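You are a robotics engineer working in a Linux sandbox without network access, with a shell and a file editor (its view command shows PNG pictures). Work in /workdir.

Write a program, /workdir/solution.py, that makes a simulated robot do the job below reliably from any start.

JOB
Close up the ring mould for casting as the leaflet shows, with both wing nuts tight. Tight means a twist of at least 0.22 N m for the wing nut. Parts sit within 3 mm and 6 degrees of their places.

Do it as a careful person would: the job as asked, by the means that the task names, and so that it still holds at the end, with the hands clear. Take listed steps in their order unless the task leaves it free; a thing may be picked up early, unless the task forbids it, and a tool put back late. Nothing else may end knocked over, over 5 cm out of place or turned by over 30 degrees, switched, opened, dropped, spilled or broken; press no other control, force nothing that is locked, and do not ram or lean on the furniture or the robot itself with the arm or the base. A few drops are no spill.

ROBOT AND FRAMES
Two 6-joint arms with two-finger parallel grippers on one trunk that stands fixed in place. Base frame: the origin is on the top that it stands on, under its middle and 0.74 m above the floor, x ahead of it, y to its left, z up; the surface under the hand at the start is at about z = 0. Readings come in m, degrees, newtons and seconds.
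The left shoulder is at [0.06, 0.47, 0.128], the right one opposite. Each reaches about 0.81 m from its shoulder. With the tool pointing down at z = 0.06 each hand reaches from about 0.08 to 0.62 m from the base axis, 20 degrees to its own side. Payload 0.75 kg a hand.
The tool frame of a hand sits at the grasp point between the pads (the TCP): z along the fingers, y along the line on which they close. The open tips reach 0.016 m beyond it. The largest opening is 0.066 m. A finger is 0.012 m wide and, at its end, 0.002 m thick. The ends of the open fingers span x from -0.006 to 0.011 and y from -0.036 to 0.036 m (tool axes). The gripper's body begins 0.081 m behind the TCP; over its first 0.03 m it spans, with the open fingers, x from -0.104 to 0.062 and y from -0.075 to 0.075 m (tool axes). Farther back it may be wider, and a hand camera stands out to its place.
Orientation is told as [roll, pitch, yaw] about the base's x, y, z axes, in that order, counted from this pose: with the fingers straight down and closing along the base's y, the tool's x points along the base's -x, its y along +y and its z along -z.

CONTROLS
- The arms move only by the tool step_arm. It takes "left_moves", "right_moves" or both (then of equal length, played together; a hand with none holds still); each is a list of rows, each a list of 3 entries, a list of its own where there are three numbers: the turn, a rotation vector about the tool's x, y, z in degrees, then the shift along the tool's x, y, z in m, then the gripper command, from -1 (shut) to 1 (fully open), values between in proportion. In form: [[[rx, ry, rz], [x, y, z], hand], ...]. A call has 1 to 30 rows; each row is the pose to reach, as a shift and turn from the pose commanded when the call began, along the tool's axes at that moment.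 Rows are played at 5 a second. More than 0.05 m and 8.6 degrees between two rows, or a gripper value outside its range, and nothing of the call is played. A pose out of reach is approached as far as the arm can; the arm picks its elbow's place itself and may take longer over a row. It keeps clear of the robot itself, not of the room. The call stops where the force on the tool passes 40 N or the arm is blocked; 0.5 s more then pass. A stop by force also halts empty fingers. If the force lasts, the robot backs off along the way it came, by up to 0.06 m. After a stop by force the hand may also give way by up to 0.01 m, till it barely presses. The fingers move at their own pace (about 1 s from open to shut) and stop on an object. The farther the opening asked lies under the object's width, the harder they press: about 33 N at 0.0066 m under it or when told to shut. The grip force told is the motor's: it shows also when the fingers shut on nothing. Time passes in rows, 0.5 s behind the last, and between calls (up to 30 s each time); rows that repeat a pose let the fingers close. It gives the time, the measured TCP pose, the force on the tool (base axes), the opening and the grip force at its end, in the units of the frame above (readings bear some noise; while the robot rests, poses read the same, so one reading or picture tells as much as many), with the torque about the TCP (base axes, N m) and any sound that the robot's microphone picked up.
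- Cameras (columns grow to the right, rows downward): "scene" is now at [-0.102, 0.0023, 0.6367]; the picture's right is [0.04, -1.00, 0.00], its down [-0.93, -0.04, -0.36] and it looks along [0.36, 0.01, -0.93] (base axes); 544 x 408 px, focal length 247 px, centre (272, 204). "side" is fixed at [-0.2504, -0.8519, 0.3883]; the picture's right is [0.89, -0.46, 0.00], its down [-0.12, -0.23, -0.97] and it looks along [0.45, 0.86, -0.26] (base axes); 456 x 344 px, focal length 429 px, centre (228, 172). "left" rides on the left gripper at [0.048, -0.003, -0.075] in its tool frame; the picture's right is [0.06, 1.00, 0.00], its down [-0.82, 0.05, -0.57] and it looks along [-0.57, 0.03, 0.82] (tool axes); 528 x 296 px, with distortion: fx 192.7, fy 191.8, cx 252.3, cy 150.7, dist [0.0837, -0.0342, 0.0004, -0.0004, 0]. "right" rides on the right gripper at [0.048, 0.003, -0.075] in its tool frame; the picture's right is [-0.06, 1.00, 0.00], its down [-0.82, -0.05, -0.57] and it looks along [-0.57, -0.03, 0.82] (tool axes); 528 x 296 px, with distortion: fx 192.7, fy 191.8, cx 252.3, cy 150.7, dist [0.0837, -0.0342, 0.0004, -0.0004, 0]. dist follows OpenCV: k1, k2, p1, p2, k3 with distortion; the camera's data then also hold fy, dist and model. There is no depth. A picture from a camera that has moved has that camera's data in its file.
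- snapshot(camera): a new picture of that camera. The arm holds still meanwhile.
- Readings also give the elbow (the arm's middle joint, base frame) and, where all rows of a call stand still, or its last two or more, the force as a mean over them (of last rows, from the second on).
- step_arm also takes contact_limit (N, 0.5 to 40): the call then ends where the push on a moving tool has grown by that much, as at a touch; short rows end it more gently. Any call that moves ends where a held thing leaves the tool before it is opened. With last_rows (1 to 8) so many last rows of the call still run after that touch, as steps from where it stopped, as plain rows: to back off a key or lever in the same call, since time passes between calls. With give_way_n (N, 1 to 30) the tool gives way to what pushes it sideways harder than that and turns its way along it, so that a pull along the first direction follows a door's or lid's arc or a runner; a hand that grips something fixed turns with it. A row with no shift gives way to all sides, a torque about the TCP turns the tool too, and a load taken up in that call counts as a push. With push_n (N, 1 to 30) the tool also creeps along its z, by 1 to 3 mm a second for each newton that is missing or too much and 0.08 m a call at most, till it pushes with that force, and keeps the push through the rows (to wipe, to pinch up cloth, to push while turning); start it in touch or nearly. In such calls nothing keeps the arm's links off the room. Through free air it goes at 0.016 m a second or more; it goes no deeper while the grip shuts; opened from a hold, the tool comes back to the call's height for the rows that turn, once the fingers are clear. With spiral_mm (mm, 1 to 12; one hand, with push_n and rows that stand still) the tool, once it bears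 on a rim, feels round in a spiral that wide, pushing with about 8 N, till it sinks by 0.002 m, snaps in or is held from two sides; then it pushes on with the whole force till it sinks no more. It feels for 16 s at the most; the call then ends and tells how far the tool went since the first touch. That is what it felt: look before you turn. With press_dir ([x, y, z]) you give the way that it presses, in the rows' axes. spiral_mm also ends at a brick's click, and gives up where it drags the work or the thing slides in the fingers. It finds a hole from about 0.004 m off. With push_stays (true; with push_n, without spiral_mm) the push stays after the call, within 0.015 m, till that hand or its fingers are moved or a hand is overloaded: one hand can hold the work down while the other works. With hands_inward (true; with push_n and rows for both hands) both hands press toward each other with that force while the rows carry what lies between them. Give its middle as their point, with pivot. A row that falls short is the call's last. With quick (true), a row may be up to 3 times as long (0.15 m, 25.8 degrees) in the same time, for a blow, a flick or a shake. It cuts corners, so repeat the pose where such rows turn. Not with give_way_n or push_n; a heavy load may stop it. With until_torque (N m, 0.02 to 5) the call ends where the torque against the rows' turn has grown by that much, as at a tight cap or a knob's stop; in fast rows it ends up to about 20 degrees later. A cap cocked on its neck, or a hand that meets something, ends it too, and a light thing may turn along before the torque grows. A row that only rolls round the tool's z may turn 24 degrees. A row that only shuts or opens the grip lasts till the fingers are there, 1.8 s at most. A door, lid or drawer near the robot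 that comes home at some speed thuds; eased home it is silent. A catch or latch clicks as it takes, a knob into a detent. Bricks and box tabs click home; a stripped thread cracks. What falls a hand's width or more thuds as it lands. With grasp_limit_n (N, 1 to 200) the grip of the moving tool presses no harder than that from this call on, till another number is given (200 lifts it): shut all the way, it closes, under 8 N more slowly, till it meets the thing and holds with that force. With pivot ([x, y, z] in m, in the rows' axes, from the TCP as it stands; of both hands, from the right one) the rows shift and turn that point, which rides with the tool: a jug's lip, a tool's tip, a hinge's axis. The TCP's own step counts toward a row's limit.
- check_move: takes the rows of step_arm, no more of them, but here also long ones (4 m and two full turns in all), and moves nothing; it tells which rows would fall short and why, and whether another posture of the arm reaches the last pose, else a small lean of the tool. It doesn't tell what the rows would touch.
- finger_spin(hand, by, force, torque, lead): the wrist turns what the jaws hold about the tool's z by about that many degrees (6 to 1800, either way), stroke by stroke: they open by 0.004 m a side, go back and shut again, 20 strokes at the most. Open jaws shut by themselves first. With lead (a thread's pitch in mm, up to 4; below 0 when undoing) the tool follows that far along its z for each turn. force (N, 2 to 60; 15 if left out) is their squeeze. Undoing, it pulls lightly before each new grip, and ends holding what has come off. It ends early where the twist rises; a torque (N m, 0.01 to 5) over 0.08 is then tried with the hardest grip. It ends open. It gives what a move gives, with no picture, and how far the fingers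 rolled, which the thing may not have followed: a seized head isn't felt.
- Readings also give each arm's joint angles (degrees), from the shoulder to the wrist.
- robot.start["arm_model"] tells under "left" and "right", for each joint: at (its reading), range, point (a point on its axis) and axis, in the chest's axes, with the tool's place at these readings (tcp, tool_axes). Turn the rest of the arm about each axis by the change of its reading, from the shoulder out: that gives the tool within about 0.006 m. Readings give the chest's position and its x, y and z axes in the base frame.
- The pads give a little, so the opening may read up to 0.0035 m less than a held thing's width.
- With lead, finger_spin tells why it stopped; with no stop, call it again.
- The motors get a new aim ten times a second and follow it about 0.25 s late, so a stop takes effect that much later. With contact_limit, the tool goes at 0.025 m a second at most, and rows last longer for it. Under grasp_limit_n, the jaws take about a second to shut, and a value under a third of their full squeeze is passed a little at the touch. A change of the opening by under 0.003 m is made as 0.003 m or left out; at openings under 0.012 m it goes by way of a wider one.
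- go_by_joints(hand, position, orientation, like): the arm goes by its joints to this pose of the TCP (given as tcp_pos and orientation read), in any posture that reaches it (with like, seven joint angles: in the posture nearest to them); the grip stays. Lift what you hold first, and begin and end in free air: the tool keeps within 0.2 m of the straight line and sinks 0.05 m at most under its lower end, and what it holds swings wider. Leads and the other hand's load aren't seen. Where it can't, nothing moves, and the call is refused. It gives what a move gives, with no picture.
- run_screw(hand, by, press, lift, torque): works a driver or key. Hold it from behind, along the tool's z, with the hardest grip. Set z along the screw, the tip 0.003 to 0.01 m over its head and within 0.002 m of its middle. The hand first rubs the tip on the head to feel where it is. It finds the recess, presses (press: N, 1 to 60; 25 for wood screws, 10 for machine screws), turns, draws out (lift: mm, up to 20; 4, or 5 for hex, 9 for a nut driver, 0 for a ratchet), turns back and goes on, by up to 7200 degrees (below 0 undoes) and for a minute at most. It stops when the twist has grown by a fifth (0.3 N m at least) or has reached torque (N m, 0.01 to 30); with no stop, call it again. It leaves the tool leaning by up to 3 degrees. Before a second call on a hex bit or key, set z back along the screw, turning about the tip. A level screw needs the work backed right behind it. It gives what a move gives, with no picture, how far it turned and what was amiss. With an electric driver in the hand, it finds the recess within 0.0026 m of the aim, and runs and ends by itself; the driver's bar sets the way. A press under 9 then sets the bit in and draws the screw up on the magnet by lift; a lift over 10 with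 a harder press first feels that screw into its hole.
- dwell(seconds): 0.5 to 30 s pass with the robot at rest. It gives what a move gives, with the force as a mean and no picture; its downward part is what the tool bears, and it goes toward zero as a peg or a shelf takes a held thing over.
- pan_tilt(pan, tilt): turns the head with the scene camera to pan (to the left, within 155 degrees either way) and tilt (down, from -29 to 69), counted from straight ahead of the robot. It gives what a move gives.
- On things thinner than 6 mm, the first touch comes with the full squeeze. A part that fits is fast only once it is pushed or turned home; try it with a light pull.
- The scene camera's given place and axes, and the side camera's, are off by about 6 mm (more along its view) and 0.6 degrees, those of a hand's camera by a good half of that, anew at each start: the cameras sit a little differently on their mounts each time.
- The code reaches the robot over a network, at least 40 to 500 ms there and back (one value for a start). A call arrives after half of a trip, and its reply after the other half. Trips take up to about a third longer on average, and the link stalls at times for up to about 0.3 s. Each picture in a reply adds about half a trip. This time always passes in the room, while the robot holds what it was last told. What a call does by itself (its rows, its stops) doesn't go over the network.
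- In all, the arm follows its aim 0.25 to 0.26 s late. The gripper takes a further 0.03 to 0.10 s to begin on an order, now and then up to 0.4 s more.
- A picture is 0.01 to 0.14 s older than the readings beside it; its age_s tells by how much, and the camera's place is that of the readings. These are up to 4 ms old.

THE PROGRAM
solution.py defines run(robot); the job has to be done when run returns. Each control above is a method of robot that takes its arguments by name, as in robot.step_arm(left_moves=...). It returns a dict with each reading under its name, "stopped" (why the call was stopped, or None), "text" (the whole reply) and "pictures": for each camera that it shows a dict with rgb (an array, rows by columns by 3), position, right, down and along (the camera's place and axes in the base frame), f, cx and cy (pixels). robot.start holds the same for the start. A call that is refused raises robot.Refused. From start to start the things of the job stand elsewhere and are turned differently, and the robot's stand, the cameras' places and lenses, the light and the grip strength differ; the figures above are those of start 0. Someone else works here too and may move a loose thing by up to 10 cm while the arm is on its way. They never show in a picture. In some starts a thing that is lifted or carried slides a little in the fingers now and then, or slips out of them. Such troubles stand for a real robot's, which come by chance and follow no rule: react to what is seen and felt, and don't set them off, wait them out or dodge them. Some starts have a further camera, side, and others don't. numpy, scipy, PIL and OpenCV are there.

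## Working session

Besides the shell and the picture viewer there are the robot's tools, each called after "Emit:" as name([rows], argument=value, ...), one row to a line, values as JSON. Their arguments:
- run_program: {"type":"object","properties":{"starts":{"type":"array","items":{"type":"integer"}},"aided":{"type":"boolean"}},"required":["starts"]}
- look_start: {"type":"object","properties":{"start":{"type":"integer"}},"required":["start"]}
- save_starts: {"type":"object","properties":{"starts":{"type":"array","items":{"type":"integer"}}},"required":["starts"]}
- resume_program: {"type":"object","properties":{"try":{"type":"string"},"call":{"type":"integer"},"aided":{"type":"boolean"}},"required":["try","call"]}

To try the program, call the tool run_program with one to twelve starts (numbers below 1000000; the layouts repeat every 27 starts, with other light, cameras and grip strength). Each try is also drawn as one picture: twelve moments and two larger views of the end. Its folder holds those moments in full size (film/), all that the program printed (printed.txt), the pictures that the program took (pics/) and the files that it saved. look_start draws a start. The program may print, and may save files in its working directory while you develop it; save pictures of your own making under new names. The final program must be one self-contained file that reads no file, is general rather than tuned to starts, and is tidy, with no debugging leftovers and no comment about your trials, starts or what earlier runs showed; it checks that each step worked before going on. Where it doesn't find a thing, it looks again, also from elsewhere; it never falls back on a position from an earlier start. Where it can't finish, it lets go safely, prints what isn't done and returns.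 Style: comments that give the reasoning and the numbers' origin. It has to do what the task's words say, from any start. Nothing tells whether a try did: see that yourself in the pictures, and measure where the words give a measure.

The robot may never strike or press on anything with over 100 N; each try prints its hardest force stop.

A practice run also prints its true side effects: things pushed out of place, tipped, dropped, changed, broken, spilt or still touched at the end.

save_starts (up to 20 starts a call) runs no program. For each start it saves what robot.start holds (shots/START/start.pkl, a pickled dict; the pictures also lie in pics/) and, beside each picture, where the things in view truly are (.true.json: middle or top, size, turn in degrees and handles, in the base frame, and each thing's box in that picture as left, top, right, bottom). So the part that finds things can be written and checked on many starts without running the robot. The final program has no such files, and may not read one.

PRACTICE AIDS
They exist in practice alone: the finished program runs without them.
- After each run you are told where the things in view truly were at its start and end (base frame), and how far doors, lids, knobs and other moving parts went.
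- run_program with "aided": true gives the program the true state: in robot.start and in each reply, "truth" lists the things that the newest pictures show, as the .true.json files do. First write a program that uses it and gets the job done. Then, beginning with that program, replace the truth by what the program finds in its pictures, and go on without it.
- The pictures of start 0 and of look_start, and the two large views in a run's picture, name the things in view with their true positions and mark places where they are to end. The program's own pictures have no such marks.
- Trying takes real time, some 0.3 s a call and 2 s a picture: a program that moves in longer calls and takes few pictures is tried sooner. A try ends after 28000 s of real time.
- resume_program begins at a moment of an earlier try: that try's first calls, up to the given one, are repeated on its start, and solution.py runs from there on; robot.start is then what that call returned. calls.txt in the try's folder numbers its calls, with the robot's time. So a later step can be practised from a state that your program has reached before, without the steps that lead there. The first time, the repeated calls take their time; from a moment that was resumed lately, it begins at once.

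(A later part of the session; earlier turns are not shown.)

```bash
cd /workdir; wc -l src/* dev/*.py | tail -80; cat build.py; cat src/00_head.py src/10_geometry.py
```

```text
    11 src/00_head.py
   213 src/10_geometry.py
   158 src/20_parts.py
   197 src/30_view.py
    51 src/40_chain.py
    50 src/45_hand.py
   200 src/50_arm.py
    97 src/55_room.py
   151 src/60_finding.py
   188 src/70_bench.py
   202 src/80_job.py
    15 dev/bench0.py
    11 dev/ds.py
    24 dev/e0.py
    32 dev/e1.py
    15 dev/e2.py
    20 dev/e3.py
   100 dev/e4.py
    88 dev/e4b.py
    45 dev/e5.py
    40 dev/e6.py
    11 dev/e7.py
    20 dev/fg.py
   109 dev/geo.py
    31 dev/hooks.py
    24 dev/jl.py
    24 dev/kin.py
  1485 dev/lib.py
     4 dev/m1.py
    31 dev/n1.py
    22 dev/n2.py
    38 dev/n3.py
    72 dev/rec.py
    22 dev/rig.py
    11 dev/t1.py
    15 dev/t10.py
    45 dev/t11.py
    12 dev/t12.py
     9 dev/t13.py
    12 dev/t14.py
     4 dev/t15.py
    23 dev/t16.py
    15 dev/t17.py
     7 dev/t18.py
    17 dev/t19.py
    46 dev/t2.py
     7 dev/t20.py
    19 dev/t21.py
     6 dev/t22.py
    17 dev/t23.py
    29 dev/t24.py
    29 dev/t25.py
    20 dev/t26.py
    24 dev/t27.py
    17 dev/t28.py
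    10 dev/t29.py
    32 dev/t3.py
    10 dev/t30.py
    17 dev/t31.py
    22 dev/t32.py
     7 dev/t33.py
    11 dev/t4.py
    10 dev/t40.py
    12 dev/t41.py
    17 dev/t42.py
    12 dev/t43.py
    18 dev/t44.py
    11 dev/t45.py
    14 dev/t46.py
     8 dev/t47.py
    31 dev/t48.py
    15 dev/t5.py
    52 dev/t6.py
    14 dev/t7.py
    46 dev/t8.py
    29 dev/t9.py
    43 dev/tools.py
  4626 total
import glob,sys
src=''.join(open(f).read() for f in sorted(glob.glob('/workdir/src/*.py')))
open('/workdir/dev/lib.py','w').write(src)
if len(sys.argv)>1:
    open('/workdir/solution.py','w').write(src+''.join('\n\n'+open('/workdir/dev/'+f+'.py').read() for f in sys.argv[1:] if f!='final'))
"""Close up the ring mould."""

import itertools
from typing import NamedTuple

import cv2
import numpy as np
from numpy.linalg import norm
from scipy.linalg import block_diag
from scipy.ndimage import distance_transform_edt, gaussian_filter1d
from scipy.spatial.transform import Rotation


# ---------------------------------------------------------------- rigid poses
# A pose is a 4 x 4 matrix. Lengths are in m; angles are in degrees unless they belong to a
# twist (rotation vector and shift, six numbers) or to a vector of joint angles.

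MM = 1e-3
X, Y, Z = np.eye(3)
FINGERS_DOWN = np.diag([-1.0, 1.0, -1.0])  # the tool's axes at orientation [0, 0, 0]


def pose(place=(0, 0, 0), axes=None):
    out = np.eye(4)
    out[:3, 3] = place
    if axes is not None:
        out[:3, :3] = axes
    return out


def shift(x=0.0, y=0.0, z=0.0):
    return pose((x, y, z))


def turn(axis, degrees):
    return pose(axes=cv2.Rodrigues(np.asarray(axis, float) * np.radians(degrees))[0])


def inverse(frame):
    return pose(-frame[:3, :3].T @ frame[:3, 3], frame[:3, :3].T)


def from_twist(twist):
    return pose(twist[3:], cv2.Rodrigues(np.array(twist[:3], float))[0])


def to_twist(frame):
    return np.r_[Rotation.from_matrix(frame[:3, :3]).as_rotvec(), frame[:3, 3]]


def adjoint(frame):
    """The matrix that carries a twist from this frame's axes and origin to its parent's."""
    axes = frame[:3, :3]
    return np.block([[axes, np.zeros((3, 3))], [np.cross(frame[:3, 3], axes.T).T, axes]])


def gap_between(start, end):
    """The turn and the shift that lead from one pose to another, in the base's axes."""
    return np.r_[Rotation.from_matrix(end[:3, :3] @ start[:3, :3].T).as_rotvec(), end[:3, 3] - start[:3, 3]]


def nudged(frame, twist):
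    """The pose turned about its own origin and shifted, both in the base's axes."""
    return pose(frame[:3, 3] + twist[3:], from_twist(twist)[:3, :3] @ frame[:3, :3])


def carry(frame, points):
    return np.asarray(points, float) @ frame[:3, :3].T + frame[:3, 3]


def squared_up(axes):
    u, _, vt = np.linalg.svd(axes)
    return u @ vt


def hand_pose(place, yaw=0.0, pitch=0.0, roll=0.0):
    """A tool pose, leaning about its own y and x before it is yawed."""
    return pose(place, Rotation.from_euler("xyz", [roll, pitch, yaw], degrees=True).as_matrix() @ FINGERS_DOWN)


def heading(frame):
    return np.degrees(np.arctan2(frame[1, 0], frame[0, 0]))


def angle_between(a, b):
    return np.degrees(np.arctan2(norm(np.cross(a, b)), np.dot(a, b)))


def wrapped(degrees, period=360.0):
    return (degrees + period / 2) % period - period / 2


def lattice(*axes):
    return np.stack(np.meshgrid(*axes, indexing="ij"), -1).reshape(-1, len(axes))


def around(reach, step):
    count = int(round(reach / step))
    return np.arange(-count, count + 1) * step


# ---------------------------------------------------------------- solids and their edges
# Every thing is a few boxes and cylinders. They tell which edges a camera can see, which pixels
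# the thing covers and how far the hand is from it. An edge sample is a point and a direction.


def line(start, end, count, margin=0.08):
    start, end = np.asarray(start, float), np.asarray(end, float)
    along = np.linspace(margin, 1 - margin, count)[:, None]
    return np.c_[start + (end - start) * along, np.tile((end - start) / norm(end - start), (count, 1))]


def circle(x, y, z, radius, count=20):
    """Edge samples of a level circle, given in mm."""
    a = np.arange(count) * 2 * np.pi / count
    return np.c_[(x + radius * np.cos(a)) * MM, (y + radius * np.sin(a)) * MM, np.full(count, z * MM),
                 -np.sin(a), np.cos(a), np.zeros(count)]


def rectangle(x, y, z, length, width, step=4.0):
    """Edge samples of a level rectangle, given in mm."""
    corners = np.array([(x + a * length / 2, y + b * width / 2, z) for a, b in ((-1, -1), (1, -1), (1, 1), (-1, 1))])
    return np.vstack([line(a * MM, b * MM, max(3, int(norm(b - a) / step)))
                      for a, b in zip(corners, np.roll(corners, -1, 0))])


def carry_edges(frame, edges):
    return np.c_[carry(frame, edges[:, :3]), edges[:, 3:] @ frame[:3, :3].T]


class Solid:
    """A box, or a cylinder along its z, by its middle's pose and its half sizes."""

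    def __init__(self, frame, half, is_round):
        self.frame, self.half, self.is_round = frame, np.asarray(half, float), is_round

    def moved(self, frame):
        return Solid(frame @ self.frame, self.half, self.is_round)

    def local(self, points):
        return (points - self.frame[:3, 3]) @ self.frame[:3, :3]

    def distance(self, points):
        """Signed distance of points from the surface."""
        p = np.abs(self.local(points))
        if self.is_round:
            out = np.stack([np.hypot(p[..., 0], p[..., 1]) - self.half[0], p[..., 2] - self.half[2]], -1)
        else:
            out = p - self.half
        return norm(np.maximum(out, 0), axis=-1) + np.minimum(out.max(-1), 0)

    def hides(self, points, eye, grow=-0.25 * MM):
        """Whether the solid, grown a little, lies between the eye and each point."""
        start = self.local(eye)
        way = self.local(points) - start
        way = np.where(np.abs(way) < 1e-9, 1e-9, way)
        half = self.half + grow
        low, high = (-half - start) / way, (half - start) / way
        enter, leave = np.minimum(low, high).max(1), np.maximum(low, high).min(1)
        if self.is_round:
            a, b = (way[:, :2] ** 2).sum(1), way[:, :2] @ start[:2]
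            root = np.sqrt(np.maximum(b * b - a * (start[:2] @ start[:2] - half[0] ** 2), 0))
            enter, leave = np.maximum(enter, (-b - root) / a), np.minimum(leave, (-b + root) / a)
        return np.maximum(enter, 0) < np.minimum(leave, 1)

    def flanks(self, eye, count=6):
        """The upright edges: a box's four corners, or a cylinder's two outlines as the eye sees them."""
        if self.is_round:
            x, y, _ = self.local(eye)
            spread = np.arccos(min(1.0, self.half[0] / max(np.hypot(x, y), 1e-9)))
            feet = [self.half[0] * np.array([np.cos(a), np.sin(a)]) for a in np.arctan2(y, x) + [-spread, spread]]
        else:
            feet = lattice([-1, 1], [-1, 1]) * self.half[:2]
        return carry_edges(self.frame, np.vstack([line([*f, -self.half[2]], [*f, self.half[2]], count, 0.15)
                                                  for f in feet]))


def block(x, y, length, width, bottom, top):
    """An upright box, given in mm."""
    return Solid(pose(np.array([x, y, (bottom + top) / 2]) * MM), np.array([length, width, top - bottom]) * MM / 2, False)


def rod(x, y, radius, bottom, top):
    """An upright cylinder, given in mm."""
    return Solid(pose(np.array([x, y, (bottom + top) / 2]) * MM), np.array([radius, radius, (top - bottom) / 2]) * MM, True)


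def limb(start, end, radius):
    """A cylinder between two points, longer by its radius at either end."""
    way = (end - start) / norm(end - start)
    axes = Rotation.align_vectors([way], [Z])[0].as_matrix()
    return Solid(pose((start + end) / 2, axes), [radius, radius, norm(end - start) / 2 + radius], True)


def skin(solids, step):
    """Points spread over the solids' surfaces."""
    clouds = []
    for solid in solids:
        points = lattice(*[np.linspace(-1, 1, int(2 * half / step) + 2) for half in solid.half])
        points = points[np.abs(points).max(1) == 1]
        if solid.is_round:
            points[:, :2] *= (np.abs(points[:, :2]).max(1) / np.maximum(np.hypot(*points[:, :2].T), 1e-9))[:, None]
        clouds.append(carry(solid.frame, points * solid.half))
    return np.vstack(clouds)


class Shape:
    """Solids, the sharp edges on them, and those solids whose flanks show as edges too."""

    def __init__(self, solids, edges, flanked=()):
        self.solids, self.edges, self.flanked = list(solids), np.vstack(edges), list(flanked)

    def moved(self, frame):
        return Shape([s.moved(frame) for s in self.solids], [carry_edges(frame, self.edges)],
                     [s.moved(frame) for s in self.flanked])

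    def __add__(self, other):
        return Shape(self.solids + other.solids, [self.edges, other.edges], self.flanked + other.flanked)

    def seen_from(self, eye):
        edges = np.vstack([self.edges] + [s.flanks(eye) for s in self.flanked])
        for solid in self.solids:
            edges = edges[~solid.hides(edges[:, :3], eye)]
        return edges
```

```bash
cd /workdir; cat src/20_parts.py
```

```text
# ---------------------------------------------------------------- the parts
# Sizes in mm, measured from close pictures. A part's frame lies in the middle of its foot, z up.
# The mould's frame lies in the middle of the lower half's top face, y along its length.

MOULD_TOP = 24 * MM  # above the table
DOWEL_HOLES = [(37, 79), (-37, -79)]
POCKETS = [(x, y) for y in (35, -35) for x in (28, -28)]
STUDS = [(0, 79), (0, -79)]

LOWER_HALF = Shape(
    [block(0, 0, 106, 192, -24, -3), block(0, 0, 30, 250, -24, -12)] + [rod(x, y, 4, 0, 24.5) for x, y in STUDS],
    [rectangle(0, 0, 0, 106, 192, 5)] + [circle(x, y, 0, 4.9, 16) for x, y in DOWEL_HOLES]
    + [rectangle(x, y, -2.7, 16.5, 38.4) for x, y in POCKETS])

PAD = shift(2 * MM, 0, 13.5 * MM)  # the spot on the finger tips that grips, in the tool's frame


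class Grip(NamedTuple):
    tool: np.ndarray  # in the part's frame
    width: float
    cost: float
    seats: bool  # whether the part can be fitted in this grip, or only be moved on the table


def grips(height, width, leans, spin=0, cost=0.0, seats=True):
    """Grips across the part at this height (mm), the hand leaning about the line on which it closes."""
    return [Grip(hand_pose((0, 0, height * MM), spin, lean) @ inverse(PAD), width * MM, cost + abs(lean) / 15, seats)
            for lean in leans]


class Rest:
    """A way in which a thing lies on the table, and how it then looks.

    Flanks of metal mirror the mat; only what faces up shows its own colour. So `face` holds points
    on the thing as seen from above, and `surround` points just beside it and in its bore.
    """

    def __init__(self, shape, frame, period, bore):
        self.frame = frame
        solids = [solid.moved(frame) for solid in shape.solids]
        self.size = 2 * np.abs(skin(solids, 0.01)[:, :2]).max()
        cell = max(0.5 * MM, self.size / 90)
        points = skin(solids, 0.6 * cell)
        middle = int(self.size / 2 / cell) + 12
        tops = np.zeros((2 * middle + 1,) * 2)
        np.maximum.at(tops, tuple((np.round(points[:, :2] / cell).astype(int) + middle).T), points[:, 2] + 1e-6)
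        spots = lattice(*[(np.arange(len(tops)) - middle) * cell] * 2)
        covered = (tops > 0) & (norm(spots, axis=1) >= bore * MM).reshape(tops.shape)
        outside, nearest = distance_transform_edt(~covered, return_indices=True)
        spots = np.c_[spots, tops[tuple(nearest)].ravel()]
        low = spots[:, 2] < 0.07  # what is higher may be seen against the wall
        draw = np.random.default_rng(0).permutation
        self.face = draw(spots[low & (distance_transform_edt(covered).ravel() > 2.2)])[:90]
        self.surround = draw(spots[low & ((outside > 2.5) & (outside < 7)).ravel()])[:90]
        self.step = min(4 * cell, 0.01)  # of the search
        self.yaws = np.arange(0, period, 12 if self.size < 0.1 else 6) if period else [0]


def tipped(axis, middle, height):
    """The pose of a part that has fallen over about this axis, by its middle's height before and after (mm)."""
    return shift(z=height * MM) @ turn(axis, 90) @ shift(z=-middle * MM)


class Kind:
    """A sort of thing: its shape and looks, the turns that leave it as it was, and the ways to grip it."""

    def __init__(self, name, count, tone, shape, height, period, two_ended=False, bore=0, fallen=(), ways=()):
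        self.name, self.count, self.tone, self.shape, self.height = name, count, tone, shape, height * MM
        self.is_round = period == 0
        step = max(solid.half.max() for solid in shape.solids) / 4
        self.skin = skin(shape.solids, step)
        self.pith = skin([Solid(s.frame, np.maximum(s.half - 3 * MM, 0.5 * MM), s.is_round) for s in shape.solids], step)
        self.spins = np.array([turn(Z, angle) for angle in range(0, 360, period or 15)])
        self.likes = np.vstack([self.spins, shift(z=self.height) @ turn(X, 180) @ self.spins]) if two_ended else self.spins
        self.rests = [Rest(shape, np.eye(4), period, bore)]
        self.rests += [Rest(shape, frame, 180 if two_ended else 360, 0) for frame in fallen]
        self.grips = sorted(ways, key=lambda grip: grip.cost)


LEANS = (0, -15, 15, -25, 25, -33, 33, -40, 40, -48, 48, -55, 55)
PIN = Kind("dowel pin", 2, "light",
           Shape([rod(0, 0, 5, 0.5, 31.5)], [circle(0, 0, z, 3.6, 20) for z in (0, 32)], [rod(0, 0, 5, 2, 30)]),
           32, 0, two_ended=True, fallen=[tipped(Y, 16, 5)], ways=grips(18, 10, LEANS))
CORE = Kind("slot core", 4, "warm",
            Shape([block(0, 0, 15, 37, 0.5, 28.5)], [rectangle(0, 0, z, 13.3, 35.2, 3) for z in (0, 29)],
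                  [block(0, 0, 16, 38, 2, 27)]),
            29, 180, two_ended=True, fallen=[tipped(Y, 14.5, 8), tipped(X, 14.5, 19)],
            ways=grips(18, 16, LEANS, 90) + grips(18, 38, LEANS, 0, 1.5))
UPPER_HALF = Kind("upper half", 1, "light", Shape(
    [block(0, 0, 106, 192, 0, 13), rod(0, 0, 18, 0, 34)],
    [rectangle(0, 0, 13, 106, 192, 5), circle(0, 0, 34, 18), circle(0, 0, 34, 8.4)]
    + [circle(x, y, 13, 5.25, 12) for x, y in DOWEL_HOLES] + [circle(x, y, 13, 4.5, 12) for x, y in STUDS]
    + [rectangle(x, y, 13, 16.8, 38.8) for x, y in POCKETS]),
    34, 180, ways=[grip for spin in (90, 0, 45, 135) for grip in grips(19, 36, [0], spin, abs(spin - 90) / 90)])
BUSH = Kind("pouring bush", 1, "dark",
            Shape([rod(0, 0, 16, 13, 40), rod(0, 0, 8, 0, 13)],
                  [circle(0, 0, 40, 16, 24), circle(0, 0, 40, 13.3, 24), circle(0, 0, 13, 16, 24), circle(0, 0, 0, 8, 12)],
                  [rod(0, 0, 16, 14, 40), rod(0, 0, 8, 0, 12)]),
            40, 0, fallen=[tipped(Y, 20, 16)], ways=grips(26, 32, LEANS))
WASHER = Kind("washer", 2, "dark",
              Shape([rod(0, 0, 12, 0, 5)], [circle(0, 0, z, r, n) for z in (0, 5) for r, n in ((12.1, 24), (4.5, 12))]),
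              5, 0, two_ended=True, bore=5, ways=grips(3, 24, LEANS))
# Each wing is a round lobe on a web; the upper rim of the lobe shines.
WINGS = [shift(side * 14.2 * MM, 0, 14.7 * MM) @ turn(X, 90) for side in (1, -1)]
# Gripped square to the wings, the hub reads 1.2 mm wider and rolls off by an eighth of a half turn.
# So the fingers take it where it is narrowest, and on the side where they drive the wings when tightening.
HUB_FLATS = -22.5
TURNING = Grip(hand_pose((0, 0, 5 * MM), HUB_FLATS) @ shift(-0.5 * MM, 0, -PAD[2, 3]), 16 * MM, 0, True)
NUT = Kind("wing nut", 2, "light",
           Shape([rod(0, 0, 8, 0, 11), block(0, 0, 26, 3.8, 5, 11)] + [rod(0, 0, 6.3, -1.9, 1.9).moved(w) for w in WINGS],
                 [circle(0, 0, 11, 7.5), circle(0, 0, 11, 3.9, 12)]
                 + [carry_edges(w, circle(0, 0, z, 6.3, 24)[3:10]) for w in WINGS for z in (-1.9, 1.9)]),
           21, 180, bore=3.5, ways=[TURNING] + grips(5, 16, LEANS[1:], HUB_FLATS, 1, seats=False))

# What has to stay where it is. The leaflet leans back on its stand.
HOLDER = Kind("dowel holder", 1, "warm", Shape([block(0, 0, 50, 170, 0, 16)], [rectangle(0, 0, 16, 50, 170)]), 16, 180)
INGOT = Kind("ingot", 2, "light", Shape([block(0, 0, 46, 176, 0, 32)], [rectangle(0, 0, 32, 38, 166)]), 32, 180)
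SHEET = shift(-0.072) @ turn(Y, -62) @ shift(0.149)
LEAFLET = Kind("leaflet", 1, "light",
               Shape([block(0, 0, 298, 420, -6, 0).moved(SHEET)], [carry_edges(SHEET, rectangle(0, 0, 0, 298, 420, 12))]),
               265, 360)
LEAFLET.rests[0].yaws = around(45, 3)  # it faces the robot


PARTS = [UPPER_HALF, CORE, BUSH, NUT, WASHER, PIN]  # the large ones first
OTHERS = [LEAFLET, HOLDER, INGOT]


class Thing:
    """Something that has been seen: its pose, which of its kind's rests that is, and how sure (0 to 1) it is."""

    def __init__(self, kind, frame, rest=None, mark=1.0):
        self.kind, self.frame, self.rest, self.mark = kind, frame, rest or kind.rests[0], mark

    @property
    def solids(self):
        return [solid.moved(self.frame) for solid in self.kind.shape.solids]

    @property
    def middle(self):
        return carry(self.frame, Z * self.kind.height / 2)

    @property
    def spot(self):
        """The frame on the table in which it has its rest."""
        return self.frame @ inverse(self.rest.frame)

    def overlaps(self, other):
        if norm(self.middle - other.middle) > (self.rest.size + other.rest.size) * 0.7:
            return False
        return any(solid.distance(carry(a.frame, a.kind.pith)).min() < 0
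                   for a, b in ((self, other), (other, self)) for solid in b.solids)


def solids_of(things):
    return [solid for thing in things for solid in thing.solids]
```

```bash
cd /workdir; cat src/30_view.py
```

```text
# ---------------------------------------------------------------- pictures

TWIST_STEPS = [from_twist(row * 1e-5) for row in np.eye(6)]  # for numerical derivatives


class View:
    """A picture with its lens and the camera's pose (x right, y down, z along the view)."""

    def __init__(self, picture):
        self.rgb = picture["rgb"].astype(np.float32)
        self.height, self.width = self.rgb.shape[:2]
        self.camera = pose(picture["position"], squared_up(np.c_[picture["right"], picture["down"], picture["along"]]))
        self.focal = np.array([picture["f"], picture.get("fy", picture["f"])])
        self.centre = np.array([picture["cx"], picture["cy"]])
        self.bend = np.array(picture.get("dist", np.zeros(5)), float)
        self.blind = np.zeros((self.height, self.width), np.float32)  # 1 where the robot is in the way
        self._evidence = {}

    def project(self, points):
        """Pixels of points in the camera's frame."""
        depth = np.maximum(points[..., 2], 1e-3)
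        x, y = points[..., 0] / depth, points[..., 1] / depth
        r2 = np.minimum(x * x + y * y, 2.6)  # beyond the picture's corners the polynomial folds back
        k1, k2, p1, p2, _ = self.bend
        scale = 1 + k1 * r2 + k2 * r2 * r2
        return np.stack([x * scale + 2 * p1 * x * y + p2 * (r2 + 2 * x * x),
                         y * scale + 2 * p2 * x * y + p1 * (r2 + 2 * y * y)], -1) * self.focal + self.centre

    def pixels(self, points):
        """Pixels of points in the base frame."""
        return self.project(carry(inverse(self.camera), points))

    def on_level(self, pixels, height):
        """Where the rays of these pixels meet a level plane."""
        pixels = np.asarray(pixels, float).reshape(-1, 2)
        rays = np.c_[(pixels - self.centre) / self.focal, np.ones(len(pixels))]
        for _ in range(10):
            rays[:, :2] += (pixels - self.project(rays)) / self.focal
        rays = rays @ self.camera[:3, :3].T
        return self.camera[:3, 3] + rays * ((height - self.camera[2, 3]) / rays[:, 2])[:, None]

    def sample(self, pixels, image=None):
        """Interpolated values at an array (rows, columns, 2) of pixels."""
        return cv2.remap(self.rgb if image is None else image, pixels.astype(np.float32), None, cv2.INTER_LINEAR,
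                         borderMode=cv2.BORDER_REPLICATE)

    def shows(self, pixels):
        """Whether the pixels lie in the picture and off the robot."""
        u, v = np.round(np.clip(pixels, -1e4, 1e4)).astype(int).T
        inside = (u > 2) & (u < self.width - 3) & (v > 2) & (v < self.height - 3)
        return (inside & (self.blind[np.clip(v, 0, self.height - 1), np.clip(u, 0, self.width - 1)] < 0.5)).T

    def evidence(self, spread):
        """For eight directions, how clearly (0 to 1) such an edge passes within `spread` pixels."""
        if spread not in self._evidence:
            smooth = cv2.GaussianBlur(self.rgb, (0, 0), 0.8)
            gx, gy = cv2.Sobel(smooth, -1, 1, 0) / 8, cv2.Sobel(smooth, -1, 0, 1) / 8
            xx, xy, yy = (gx * gx).sum(2), (gx * gy).sum(2), (gy * gy).sum(2)
            maps = []
            for a in np.arange(8) * np.pi / 8:
                c, s = np.cos(a), np.sin(a)
                across = np.sqrt(np.maximum(c * c * xx + 2 * c * s * xy + s * s * yy, 0))
                along = np.sqrt(np.maximum(s * s * xx - 2 * c * s * xy + c * c * yy, 0))
                # The grain gives about 1.5 grey levels a pixel; a faint true edge about 6.
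                slope = np.maximum(across - 1.5 * along - 1.5, 0)
                strength = (slope / (slope + 6)).astype(np.float32)
                if spread:
                    disc = cv2.getStructuringElement(cv2.MORPH_ELLIPSE, (2 * spread + 1,) * 2)
                    strength = cv2.GaussianBlur(cv2.dilate(strength, disc), (0, 0), spread / 2)
                maps.append(strength)
            self._evidence[spread] = np.array(maps, np.float16)
        return self._evidence[spread]

    def rate(self, frames, edges, spread=0, par=0.3):
        """How well the edges fit the picture at each of these poses in the camera's frame.

        Hidden samples count as `par`, which is taken off, so that they are neither gain nor loss.
        """
        marks = []
        for chunk in np.array_split(np.asarray(frames), 1 + len(frames) * len(edges) // 300000):
            turned = chunk[:, :3, :3].transpose(0, 2, 1)
            points, ways = edges[:, :3] @ turned + chunk[:, None, :3, 3], edges[:, 3:] @ turned
            pixels = self.project(points)
            flat = ways[..., :2] * points[..., 2:] - points[..., :2] * ways[..., 2:]
            direction = np.round(np.arctan2(flat[..., 0], -flat[..., 1]) * 8 / np.pi).astype(int) % 8
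            u = np.clip(np.round(pixels[..., 0]), 0, self.width - 1).astype(int)
            v = np.clip(np.round(pixels[..., 1]), 0, self.height - 1).astype(int)
            shown = self.shows(pixels) & (points[..., 2] > 0.02)
            marks.append(((self.evidence(spread)[direction, v, u].astype(float) - par) * shown).mean(1))
        return np.concatenate(marks)

    def trace(self, frame, edges, reach):
        """Looks across each edge sample, up to `reach` pixels, for the nearest clear step in colour.

        Returns the samples' points that found one, the steps' pixels and the directions across.
        """
        points = carry(frame, edges[:, :3])
        pixels = self.project(points)
        shown = self.shows(pixels) & (points[:, 2] > 0.02)
        edges, pixels = edges[shown], pixels[shown]
        if not len(edges):
            return np.zeros((0, 3)), np.zeros((0, 2)), np.zeros((0, 2))
        along = self.project(carry(frame, edges[:, :3] + 1e-4 * edges[:, 3:])) - pixels
        along /= norm(along, axis=1)[:, None] + 1e-12
        across = np.c_[along[:, 1], -along[:, 0]]
        steps = np.arange(-reach - 2, reach + 2.01, 0.5)
        path = pixels[:, None] + steps[None, :, None] * across[:, None]
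        profile = sum(self.sample(path + k * along[:, None]) for k in (-1, 0, 1)) / 3
        slope = 2 * norm(gaussian_filter1d(profile, 1.4, axis=1, order=1, mode="nearest"), axis=2)
        middle = slope[:, 1:-1]
        is_peak = (middle >= slope[:, :-2]) & (middle > slope[:, 2:]) & (np.abs(steps[1:-1]) <= reach)
        merit = is_peak * np.sqrt(middle) * np.exp(-0.5 * (steps[1:-1] / reach) ** 2)
        rows, best = np.arange(len(edges)), merit.argmax(1) + 1
        before, top, after = slope[rows, best - 1], slope[rows, best], slope[rows, best + 1]
        offset = steps[best] + 0.25 * (before - after) / np.minimum(before - 2 * top + after, -1e-6)
        found = (merit.max(1) > 0) & (top > 4)
        return edges[found, :3], (pixels + offset[:, None] * across)[found], across[found]


def leeway(tilt, spin, side, lift):
    """Covariance of a twist that may be off so far: about x and y, about z (degrees), along x and y, along z (mm)."""
    return np.diag(np.r_[np.radians([tilt, tilt, spin]), np.array([side, side, lift]) * MM] ** 2)


def refine(sights, start, prior, covariance, reaches=(4, 3, 2, 2)):
    """Fits a pose to the edges in one or more pictures, holding it near `prior` as firmly as `covariance` says.

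    Each sight is (view, camera's pose, edge samples), the camera in the same frame as the pose.
    Returns the pose, the information that the pictures gave on it and the share of samples that agree.
    """
    frame, stiffness = start, np.linalg.inv(covariance)
    for reach in reaches:
        traced = [(view, inverse(camera), *view.trace(inverse(camera) @ frame, edges, reach))
                  for view, camera, edges in sights]

        def misses(trial):
            return np.concatenate([((view.project(carry(back @ trial, points)) - pixels) * across).sum(1)
                                   for view, back, points, pixels, across in traced])

        for _ in range(3):
            miss = misses(frame)
            slopes = np.stack([(misses(frame @ step) - miss) / 1e-5 for step in TWIST_STEPS], 1)
            # A true edge lies within about half a pixel; Cauchy weights drop the others.
            weight = 4 / (1 + (miss / max(reach / 4, 0.4)) ** 2)
            information = slopes.T @ (slopes * weight[:, None])
            pull = slopes.T @ (weight * miss) + stiffness @ to_twist(inverse(prior) @ frame)
            frame = frame @ from_twist(-np.linalg.solve(information + stiffness, pull))
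    shown = sum(view.shows(view.project(carry(inverse(camera) @ frame, edges[:, :3]))).sum()
                for view, camera, edges in sights)
    return frame, information, (np.abs(misses(frame)) < 0.7).sum() / max(shown, 12)


class Fit(NamedTuple):
    frame: np.ndarray
    information: np.ndarray
    share: float  # of the edge samples in view that lie on an edge of the picture
    mark: float  # see View.rate


def locate(view, camera, shape, prior, covariance, trials, spread=2, keep=3, hiders=()):
    """Finds a shape's pose in one picture: rates the trial poses, refines the best few and takes the best.

    `hiders` are other solids that may stand in the way, in the same frame as camera and poses.
    """
    def edges_at(frame):
        edges = shape.seen_from(carry(inverse(frame), camera[:3, 3]))
        for solid in hiders:
            edges = edges[~solid.hides(carry(frame, edges[:, :3]), camera[:3, 3], 1.5 * MM)]
        return edges

    trials, back, fits = np.asarray(trials), inverse(camera), []
    probes = edges_at(prior)
    if len(probes) < 6:
        return Fit(prior, np.zeros((6, 6)), 0.0, -1.0)
    marks = view.rate(back @ trials, probes, spread)
    for _ in range(min(keep, len(trials))):
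        best = trials[marks.argmax()]
        # The next trial has to differ from this one by some pixels.
        pixels = view.project(probes[::5, :3] @ (back @ trials)[:, :3, :3].transpose(0, 2, 1) + (back @ trials)[:, None, :3, 3])
        marks[norm(pixels - pixels[marks.argmax()], axis=2).mean(1) < 2 * spread] = -9
        edges = edges_at(best)
        if len(edges) >= 6:
            frame, information, share = refine([(view, camera, edges)], best, prior, covariance,
                                               (2 * spread, spread + 1, 2, 2))
            fits.append(Fit(frame, information, share, view.rate([back @ frame], edges)[0]))
    return max(fits, key=lambda fit: fit.mark, default=Fit(prior, np.zeros((6, 6)), 0.0, -1.0))


def trials_near(frame, covariance, count):
    """Poses drawn round this one, as far off as the covariance of its twist allows."""
    twists = np.random.default_rng(0).multivariate_normal(np.zeros(6), covariance, count, method="eigh")
    steps = np.tile(np.eye(4), (count, 1, 1))
    steps[:, :3, :3], steps[:, :3, 3] = Rotation.from_rotvec(twists[:, :3]).as_matrix(), twists[:, 3:]
    steps[0] = np.eye(4)
    return frame @ steps
```

```bash
cd /workdir; cat src/40_chain.py src/45_hand.py src/50_arm.py
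```

```text
# ---------------------------------------------------------------- the arm's build


class Chain:
    """Six joints: azimuth, upper arm and elbow in one upright plane, then a wrist whose three axes meet.

    The angles are counted from the arm stretched out along x; the elbow is up and the wrist bends down.
    """

    AXES = np.array([Z, Y, Y, X, Y, X])
    TOOL = turn(Y, 90)  # from the last link, which points along its x, to the tool, which points along its z

    def __init__(self, model, chest):
        real = [0, 1, 3, 4, 5, 6]  # the model's third joint doesn't turn
        points = np.array(model["point"])[real] + chest
        tool = pose(np.add(model["tcp"], chest), squared_up(np.transpose(model["tool_axes"])))
        self.shoulder = points[1]
        self.upper, self.fore, self.hand = norm(np.diff([*points[[1, 2, 4]], tool[:3, 3]], axis=0), axis=1)
        angles = self.solve(tool)
        axes = [link[:3, :3] @ axis for link, axis in zip(self.links(angles), self.AXES)]
        sense = np.sign((axes * np.array(model["axis"])[real]).sum(1))
        travel = np.radians(np.array(model["range"])[real] - np.array(model["at"])[real, None])
        self.low, self.high = np.sort(angles[:, None] + sense[:, None] * travel, axis=1).T
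        self.low[[2, 4]] = np.radians(12)  # a straight elbow or wrist can't steer the tool

    def links(self, angles):
        """The frames of the six links, each at its joint, and of the tool."""
        frames = [pose(self.shoulder)]
        for axis, angle, length in zip(self.AXES, angles, (0, 0, self.upper, self.fore, 0, 0)):
            frames.append(frames[-1] @ from_twist(np.r_[axis * angle, length, 0, 0]))
        return frames[1:] + [frames[-1] @ shift(self.hand) @ self.TOOL]

    def tool(self, angles):
        return self.links(angles)[-1]

    def solve(self, tools):
        """The joint angles for a tool pose, or for an array of them; out of reach, the elbow is straight."""
        x, y, z = (tools[..., :3, 3] - self.hand * tools[..., :3, 2] - self.shoulder).T
        span = np.sqrt(x * x + y * y + z * z)
        azimuth = np.arctan2(y, x)
        elbow = np.arccos(np.clip((span ** 2 - self.upper ** 2 - self.fore ** 2) / (2 * self.upper * self.fore), -1, 1))
        upper = -np.arcsin(z / span) - np.arctan2(self.fore * np.sin(elbow), self.upper + self.fore * np.cos(elbow))
        forearm = Rotation.from_euler("ZY", np.stack([azimuth, upper + elbow], -1))
        wrist = forearm.inv() * Rotation.from_matrix(tools[..., :3, :3] @ self.TOOL[:3, :3].T)
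        return np.concatenate([np.stack([azimuth, upper, elbow], -1), wrist.as_euler("XYX")], -1)

    def room(self, angles):
        """How many degrees the joint nearest to its limit has left."""
        return np.degrees(np.minimum(angles - self.low, self.high - angles).min(-1))


# ---------------------------------------------------------------- the hand and its camera

WIDEST = 66 * MM
# From the tool to its camera, as the data sheet gives it: place, the picture's right, and its view.
MOUNTS = {"left": from_twist([-0.49015, -0.46196, 1.45945, 0.048, -0.00288, -0.0751]),
          "right": from_twist([-0.46916, -0.49799, 1.57445, 0.048, 0.00288, -0.0751])}
MOUNT_LEEWAY = leeway(0.25, 0.25, 2, 5)  # the cameras sit so far off, most of it along the view

# Corners of the finger at +y in the tool's frame (mm, y counted from half the opening), triangulated
# from the hand's pictures: its inner face from root to tip, then its back from tip to root.
FINGER = np.array([[-26.3, 6.8, -53.3], [-1.7, 0.1, 16.0], [5.8, 0.1, 16.0], [8.0, 1.1, 17.3], [20.2, 27.2, -43.4]])
KNUCKLE = np.array([[8.4, 6.5, -41.9], [19.4, 8.05, -53.7]])
TIP = 16 * MM  # how far the finger tips reach beyond the TCP
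PAD_X = 2 * MM  # the middle of the tips' width


def both_fingers(points, opening):
    return [(points * MM + Y * opening / 2) * [1, side, 1] for side in (1, -1)]


def finger_edges(opening):
    edges = []
    for (root, near, far, tip, back), knuckle in zip(both_fingers(FINGER, opening), both_fingers(KNUCKLE, opening)):
        edges += [line(far, near, 4, 0.25), line(near, root, 30, 0.04), line(tip, tip + 0.9 * (back - tip), 24, 0.04),
                  line(*knuckle, 8, 0.1)]
    return np.vstack(edges)


def finger_mask(view, mount, opening):
    """The pixels of a hand's picture that its own fingers cover."""
    mask = np.zeros((view.height, view.width), np.uint8)
    for corners, side in zip(both_fingers(FINGER, opening), (1, -1)):
        outline = view.project(carry(inverse(mount), corners))
        far = outline[-1] + (600 * side, -40)  # the finger's carriage fills the picture's lower corner
        cv2.fillPoly(mask, [np.round([*outline, far, (far[0], 900), (outline[0, 0], 900)]).astype(np.int32)], 1)
    return cv2.dilate(mask, np.ones((5, 5))).astype(np.float32)


def fit_mount(view, side):
    """Where the camera truly sits, from its picture of the wide open fingers: pose, covariance and the fit's share."""
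    edges, mount = finger_edges(WIDEST), MOUNTS[side]
    # The tool is fitted in the frame of the camera, so that the camera's leeway has to be carried over.
    across = adjoint(mount)
    covariance = across @ MOUNT_LEEWAY @ across.T
    trials = trials_near(inverse(mount), 2.5 * covariance, 3000)
    fit = locate(view, np.eye(4), Shape([], [edges]), inverse(mount), covariance, trials)
    back = adjoint(fit.frame)
    return inverse(fit.frame), back @ np.linalg.inv(fit.information / 4 + np.linalg.inv(covariance)) @ back.T, fit.share


# ---------------------------------------------------------------- one arm

SIGHTING_NOISE = leeway(0.12, 0.12, 0.25, 0.25)  # what is left between a calibrated arm and its pictures


class Arm:
    """An arm that learns where it truly is from its pictures of the mould.

    Its poses are true poses in the frame in which the mould was first seen. Its `angles` are those
    that the motors read. Its `flaws` are what lies between the two: an offset for each joint, a
    twist of the arm's foot and a twist of the camera on its mount.
    """

    def __init__(self, robot, side):
        self.robot, self.side = robot, side
        self.chain = Chain(robot.start["arm_model"][side], robot.start["chest position"])
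        self.mount, mount_doubt, _ = fit_mount(View(robot.start["pictures"][side]), side)
        self.flaws = np.zeros(18)
        # The spread of the joints' zeros as calibration shows it; the foot's takes in the scene camera's error.
        self.first_doubt = block_diag(np.diag(np.radians([1.2, 0.7, 0.7, 2.5, 2.5, 2.5]) ** 2),
                                      leeway(0.35, 1.0, 6, 1.5), mount_doubt)
        self.doubt = self.first_doubt
        self.sightings = []
        self.opening = WIDEST
        self.lag = np.zeros((6, 2))  # for each joint, how much more it sags and sticks than `trail` supposes
        self.lag_doubt = np.tile(np.diag(np.radians([0.2, 0.1]) ** 2), (6, 1, 1))
        self.note(robot.start)
        self.aim = self.resting_aim()

    # ---- where it is

    def note(self, reply):
        self.reply = reply
        roll, pitch, yaw = self.reads("orientation")
        self.angles = self.chain.solve(hand_pose(self.reads("tcp_pos"), yaw, pitch, roll))

    def reads(self, name):
        return np.array(self.reply[f"{self.side}_{name}"])

    @property
    def width(self):
        return float(self.reads("grip_width"))

    def foot(self):
        return pose(self.chain.shoulder) @ from_twist(self.flaws[6:12])

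    def links(self, angles):
        base = self.foot() @ pose(-self.chain.shoulder)
        return [base @ link for link in self.chain.links(angles + self.flaws[:6])]

    @property
    def tool(self):
        return self.links(self.angles)[-1]

    @property
    def lens(self):
        """From the tool to the camera."""
        return self.mount @ from_twist(self.flaws[12:])

    def solve(self, tools):
        return self.chain.solve(pose(self.chain.shoulder) @ inverse(self.foot()) @ tools) - self.flaws[:6]

    def slopes(self, angles, frame):
        """How the camera's twist, told in this frame, follows from the flaws."""
        *links, tool = self.links(angles)
        back = inverse(frame)
        joints = [adjoint(back @ link)[:, :3] @ axis for link, axis in zip(links, Chain.AXES)]
        return np.c_[np.transpose(joints), adjoint(back @ self.foot()), adjoint(back @ tool @ self.lens)]

    def doubt_at(self, view, frame):
        """How far from its place a thing may seem to be in this picture, as the covariance of its twist."""
        slopes = self.slopes(view.angles, frame)
        return slopes @ self.doubt @ slopes.T + SIGHTING_NOISE

    def look(self):
        view = View(self.robot.snapshot(camera=self.side)["pictures"][self.side])
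        view.angles = self.chain.solve(view.camera @ inverse(MOUNTS[self.side]))
        view.camera = self.links(view.angles)[-1] @ self.lens
        view.blind = finger_mask(view, self.lens, self.width)
        return view

    def learn(self, view, mould, fit):
        """Takes in that the mould, which is at `mould`, seemed to be at `fit`, and corrects the view's camera."""
        noise = np.linalg.inv(fit.information / 4 + 1e-3 * np.eye(6)) + SIGHTING_NOISE
        self.sightings.append((view.angles, inverse(view.camera) @ fit.frame, np.linalg.inv(noise)))
        for _ in range(3):
            information = np.linalg.inv(self.first_doubt)
            pull = information @ self.flaws
            for angles, seen, weight in self.sightings:
                miss = to_twist(inverse(mould) @ self.links(angles)[-1] @ self.lens @ seen)
                slopes = self.slopes(angles, mould)
                information += slopes.T @ weight @ slopes
                pull += slopes.T @ weight @ miss
            self.doubt = np.linalg.inv(information)
            self.flaws -= self.doubt @ pull
        view.camera = self.links(view.angles)[-1] @ self.lens

    # ---- how it moves

    def trail(self, angles, sense):
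        """By how much the joints rest beyond their command after turning in this sense (-1 to 1).

        Measured on slow ramps: the shoulder's sag and friction grow with the reach.
        """
        reach = self.chain.upper * np.cos(angles[1]) + self.chain.fore * np.cos(angles[1] + angles[2])
        sag = np.radians([0, 2.4 * reach, 0.4, 0, 0, 0]) + self.lag[:, 0]
        friction = np.radians([0.15, 0.22 + 1.1 * reach, 0.3, 0.15, 0.15, 0.2]) + self.lag[:, 1]
        return sag - friction * sense

    def way(self, start, end, stride):
        """Joint angles from start to end, the TCP evenly round the shoulder, outward and upward."""
        ends = np.array([self.chain.tool(start)[:3, 3], self.chain.tool(end)[:3, 3]]) - self.chain.shoulder
        polar = np.c_[np.hypot(*ends[:, :2].T), np.arctan2(ends[:, 1], ends[:, 0]), ends[:, 2]]
        count = int(max(norm(ends[1] - ends[0]), 0.28 * np.abs(end - start).max()) / stride) + 1
        parts = np.arange(1, count + 1)[:, None] / count
        tools = np.array([self.chain.tool(angles) for angles in start + (end - start) * parts])
        radius, azimuth, height = (polar[0] + (polar[1] - polar[0]) * parts).T
        tools[:, :3, 3] = np.c_[radius * np.cos(azimuth), radius * np.sin(azimuth), height] + self.chain.shoulder
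        return self.chain.solve(tools)

    def play(self, twists, **options):
        """One call of rows, as twists from the commanded pose. Returns why the robot stopped early, or None."""
        grip = 2 * self.opening / WIDEST - 1
        rows = [[np.degrees(twist[:3]).tolist(), twist[3:].tolist(), grip] for twist in twists]
        self.note(self.robot.step_arm(**{f"{self.side}_moves": rows}, **options))
        self.aim = self.resting_aim() if self.reply["stopped"] else self.aim @ from_twist(twists[-1])
        return self.reply["stopped"]

    def command(self, aims):
        """Leads the commanded pose through these poses, or till the robot stops."""
        fine, last = [], self.aim
        for aim in aims:
            gap = gap_between(last, aim)
            count = int(max(norm(gap[3:]) / 0.048, np.degrees(norm(gap[:3])) / 8.4)) + 1  # a row's limits
            fine += [nudged(last, gap * k / count) for k in range(1, count + 1)]
            last = aim
        # Twenty rows turn by less than half a turn, so that their rotation vectors don't wrap.
        for chunk in np.array_split(fine, (len(fine) + 19) // 20):
            if self.play([to_twist(inverse(self.aim) @ aim) for aim in chunk]):
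                return self.reply["stopped"]
        return None

    def follow(self, path, rest=2, free=True, drift=0.0):
        """Moves along these joint angles, with the command ahead by what the joints will trail.

        The joints count as turning by `drift` more in each row than they do.
        """
        senses = np.tanh((np.diff([self.angles, *path], axis=0) + drift) / np.radians(0.04))
        aims = [self.chain.tool(angles - self.trail(angles, sense)) for angles, sense in zip(path, senses)]
        travel = np.abs(path[-1] - self.angles)
        stopped = self.command(aims + aims[-1:] * rest)
        if free and not stopped:
            self.learn_lag(self.angles - path[-1], senses[-1], travel)
        return stopped

    def learn_lag(self, misses, senses, travel):
        """A Kalman filter for each joint's sag and friction; the sag is known less well after a long way."""
        for joint in np.flatnonzero((np.abs(senses) > 0.7) & (np.abs(misses) < np.radians(1))):
            doubt, slope = self.lag_doubt[joint], np.array([1, -senses[joint]])
            doubt += np.diag([np.radians(0.05) ** 2 + (0.01 * min(travel[joint], 0.3)) ** 2, np.radians(0.03) ** 2])
            gain = doubt @ slope / (slope @ doubt @ slope + np.radians(0.1) ** 2)
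            self.lag[joint] += gain * misses[joint]
            doubt -= np.outer(gain, slope @ doubt)

    def move(self, tool, stride=0.03, **options):
        return self.follow(self.way(self.angles, self.solve(tool), stride), **options)

    def sink(self, tool, free=True):
        """A small step down to this pose.

        No joint is turned back against a descent for the sake of a small error: crossing the
        shoulder's friction takes a centimetre of command and ends farther off than before.
        """
        goal = self.solve(tool)
        return self.follow([goal], 1, free, drift=goal - self.solve(shift(z=3 * MM) @ tool))

    def roll(self, degrees, pace=23, **options):
        """Turns the last joint alone, clockwise as seen from behind the hand, at `pace` degrees a row."""
        count = int(np.ceil(abs(degrees) / pace))
        angles = np.radians(degrees) * np.r_[1:count + 1, count] / count
        return self.play([np.r_[0, 0, angle, 0, 0, 0] for angle in angles], **options)

    def set_opening(self, opening):
        self.opening = opening
        self.play(np.zeros((3, 6)))
        return self.width

    def resting_aim(self):
        """The commanded pose that holds the arm where it is."""
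        return self.chain.tool(self.angles - self.trail(self.angles, 0))

    def take_aim(self):
        """Makes the commanded pose known again after a call that moved it by itself."""
        aim = self.resting_aim()
        orientation = Rotation.from_matrix(aim[:3, :3] @ FINGERS_DOWN).as_euler("xyz", degrees=True)
        self.note(self.robot.go_by_joints(hand=self.side, position=aim[:3, 3].tolist(), orientation=orientation.tolist(),
                                          like=self.reads("joint angles").tolist()))
        self.aim = aim
```

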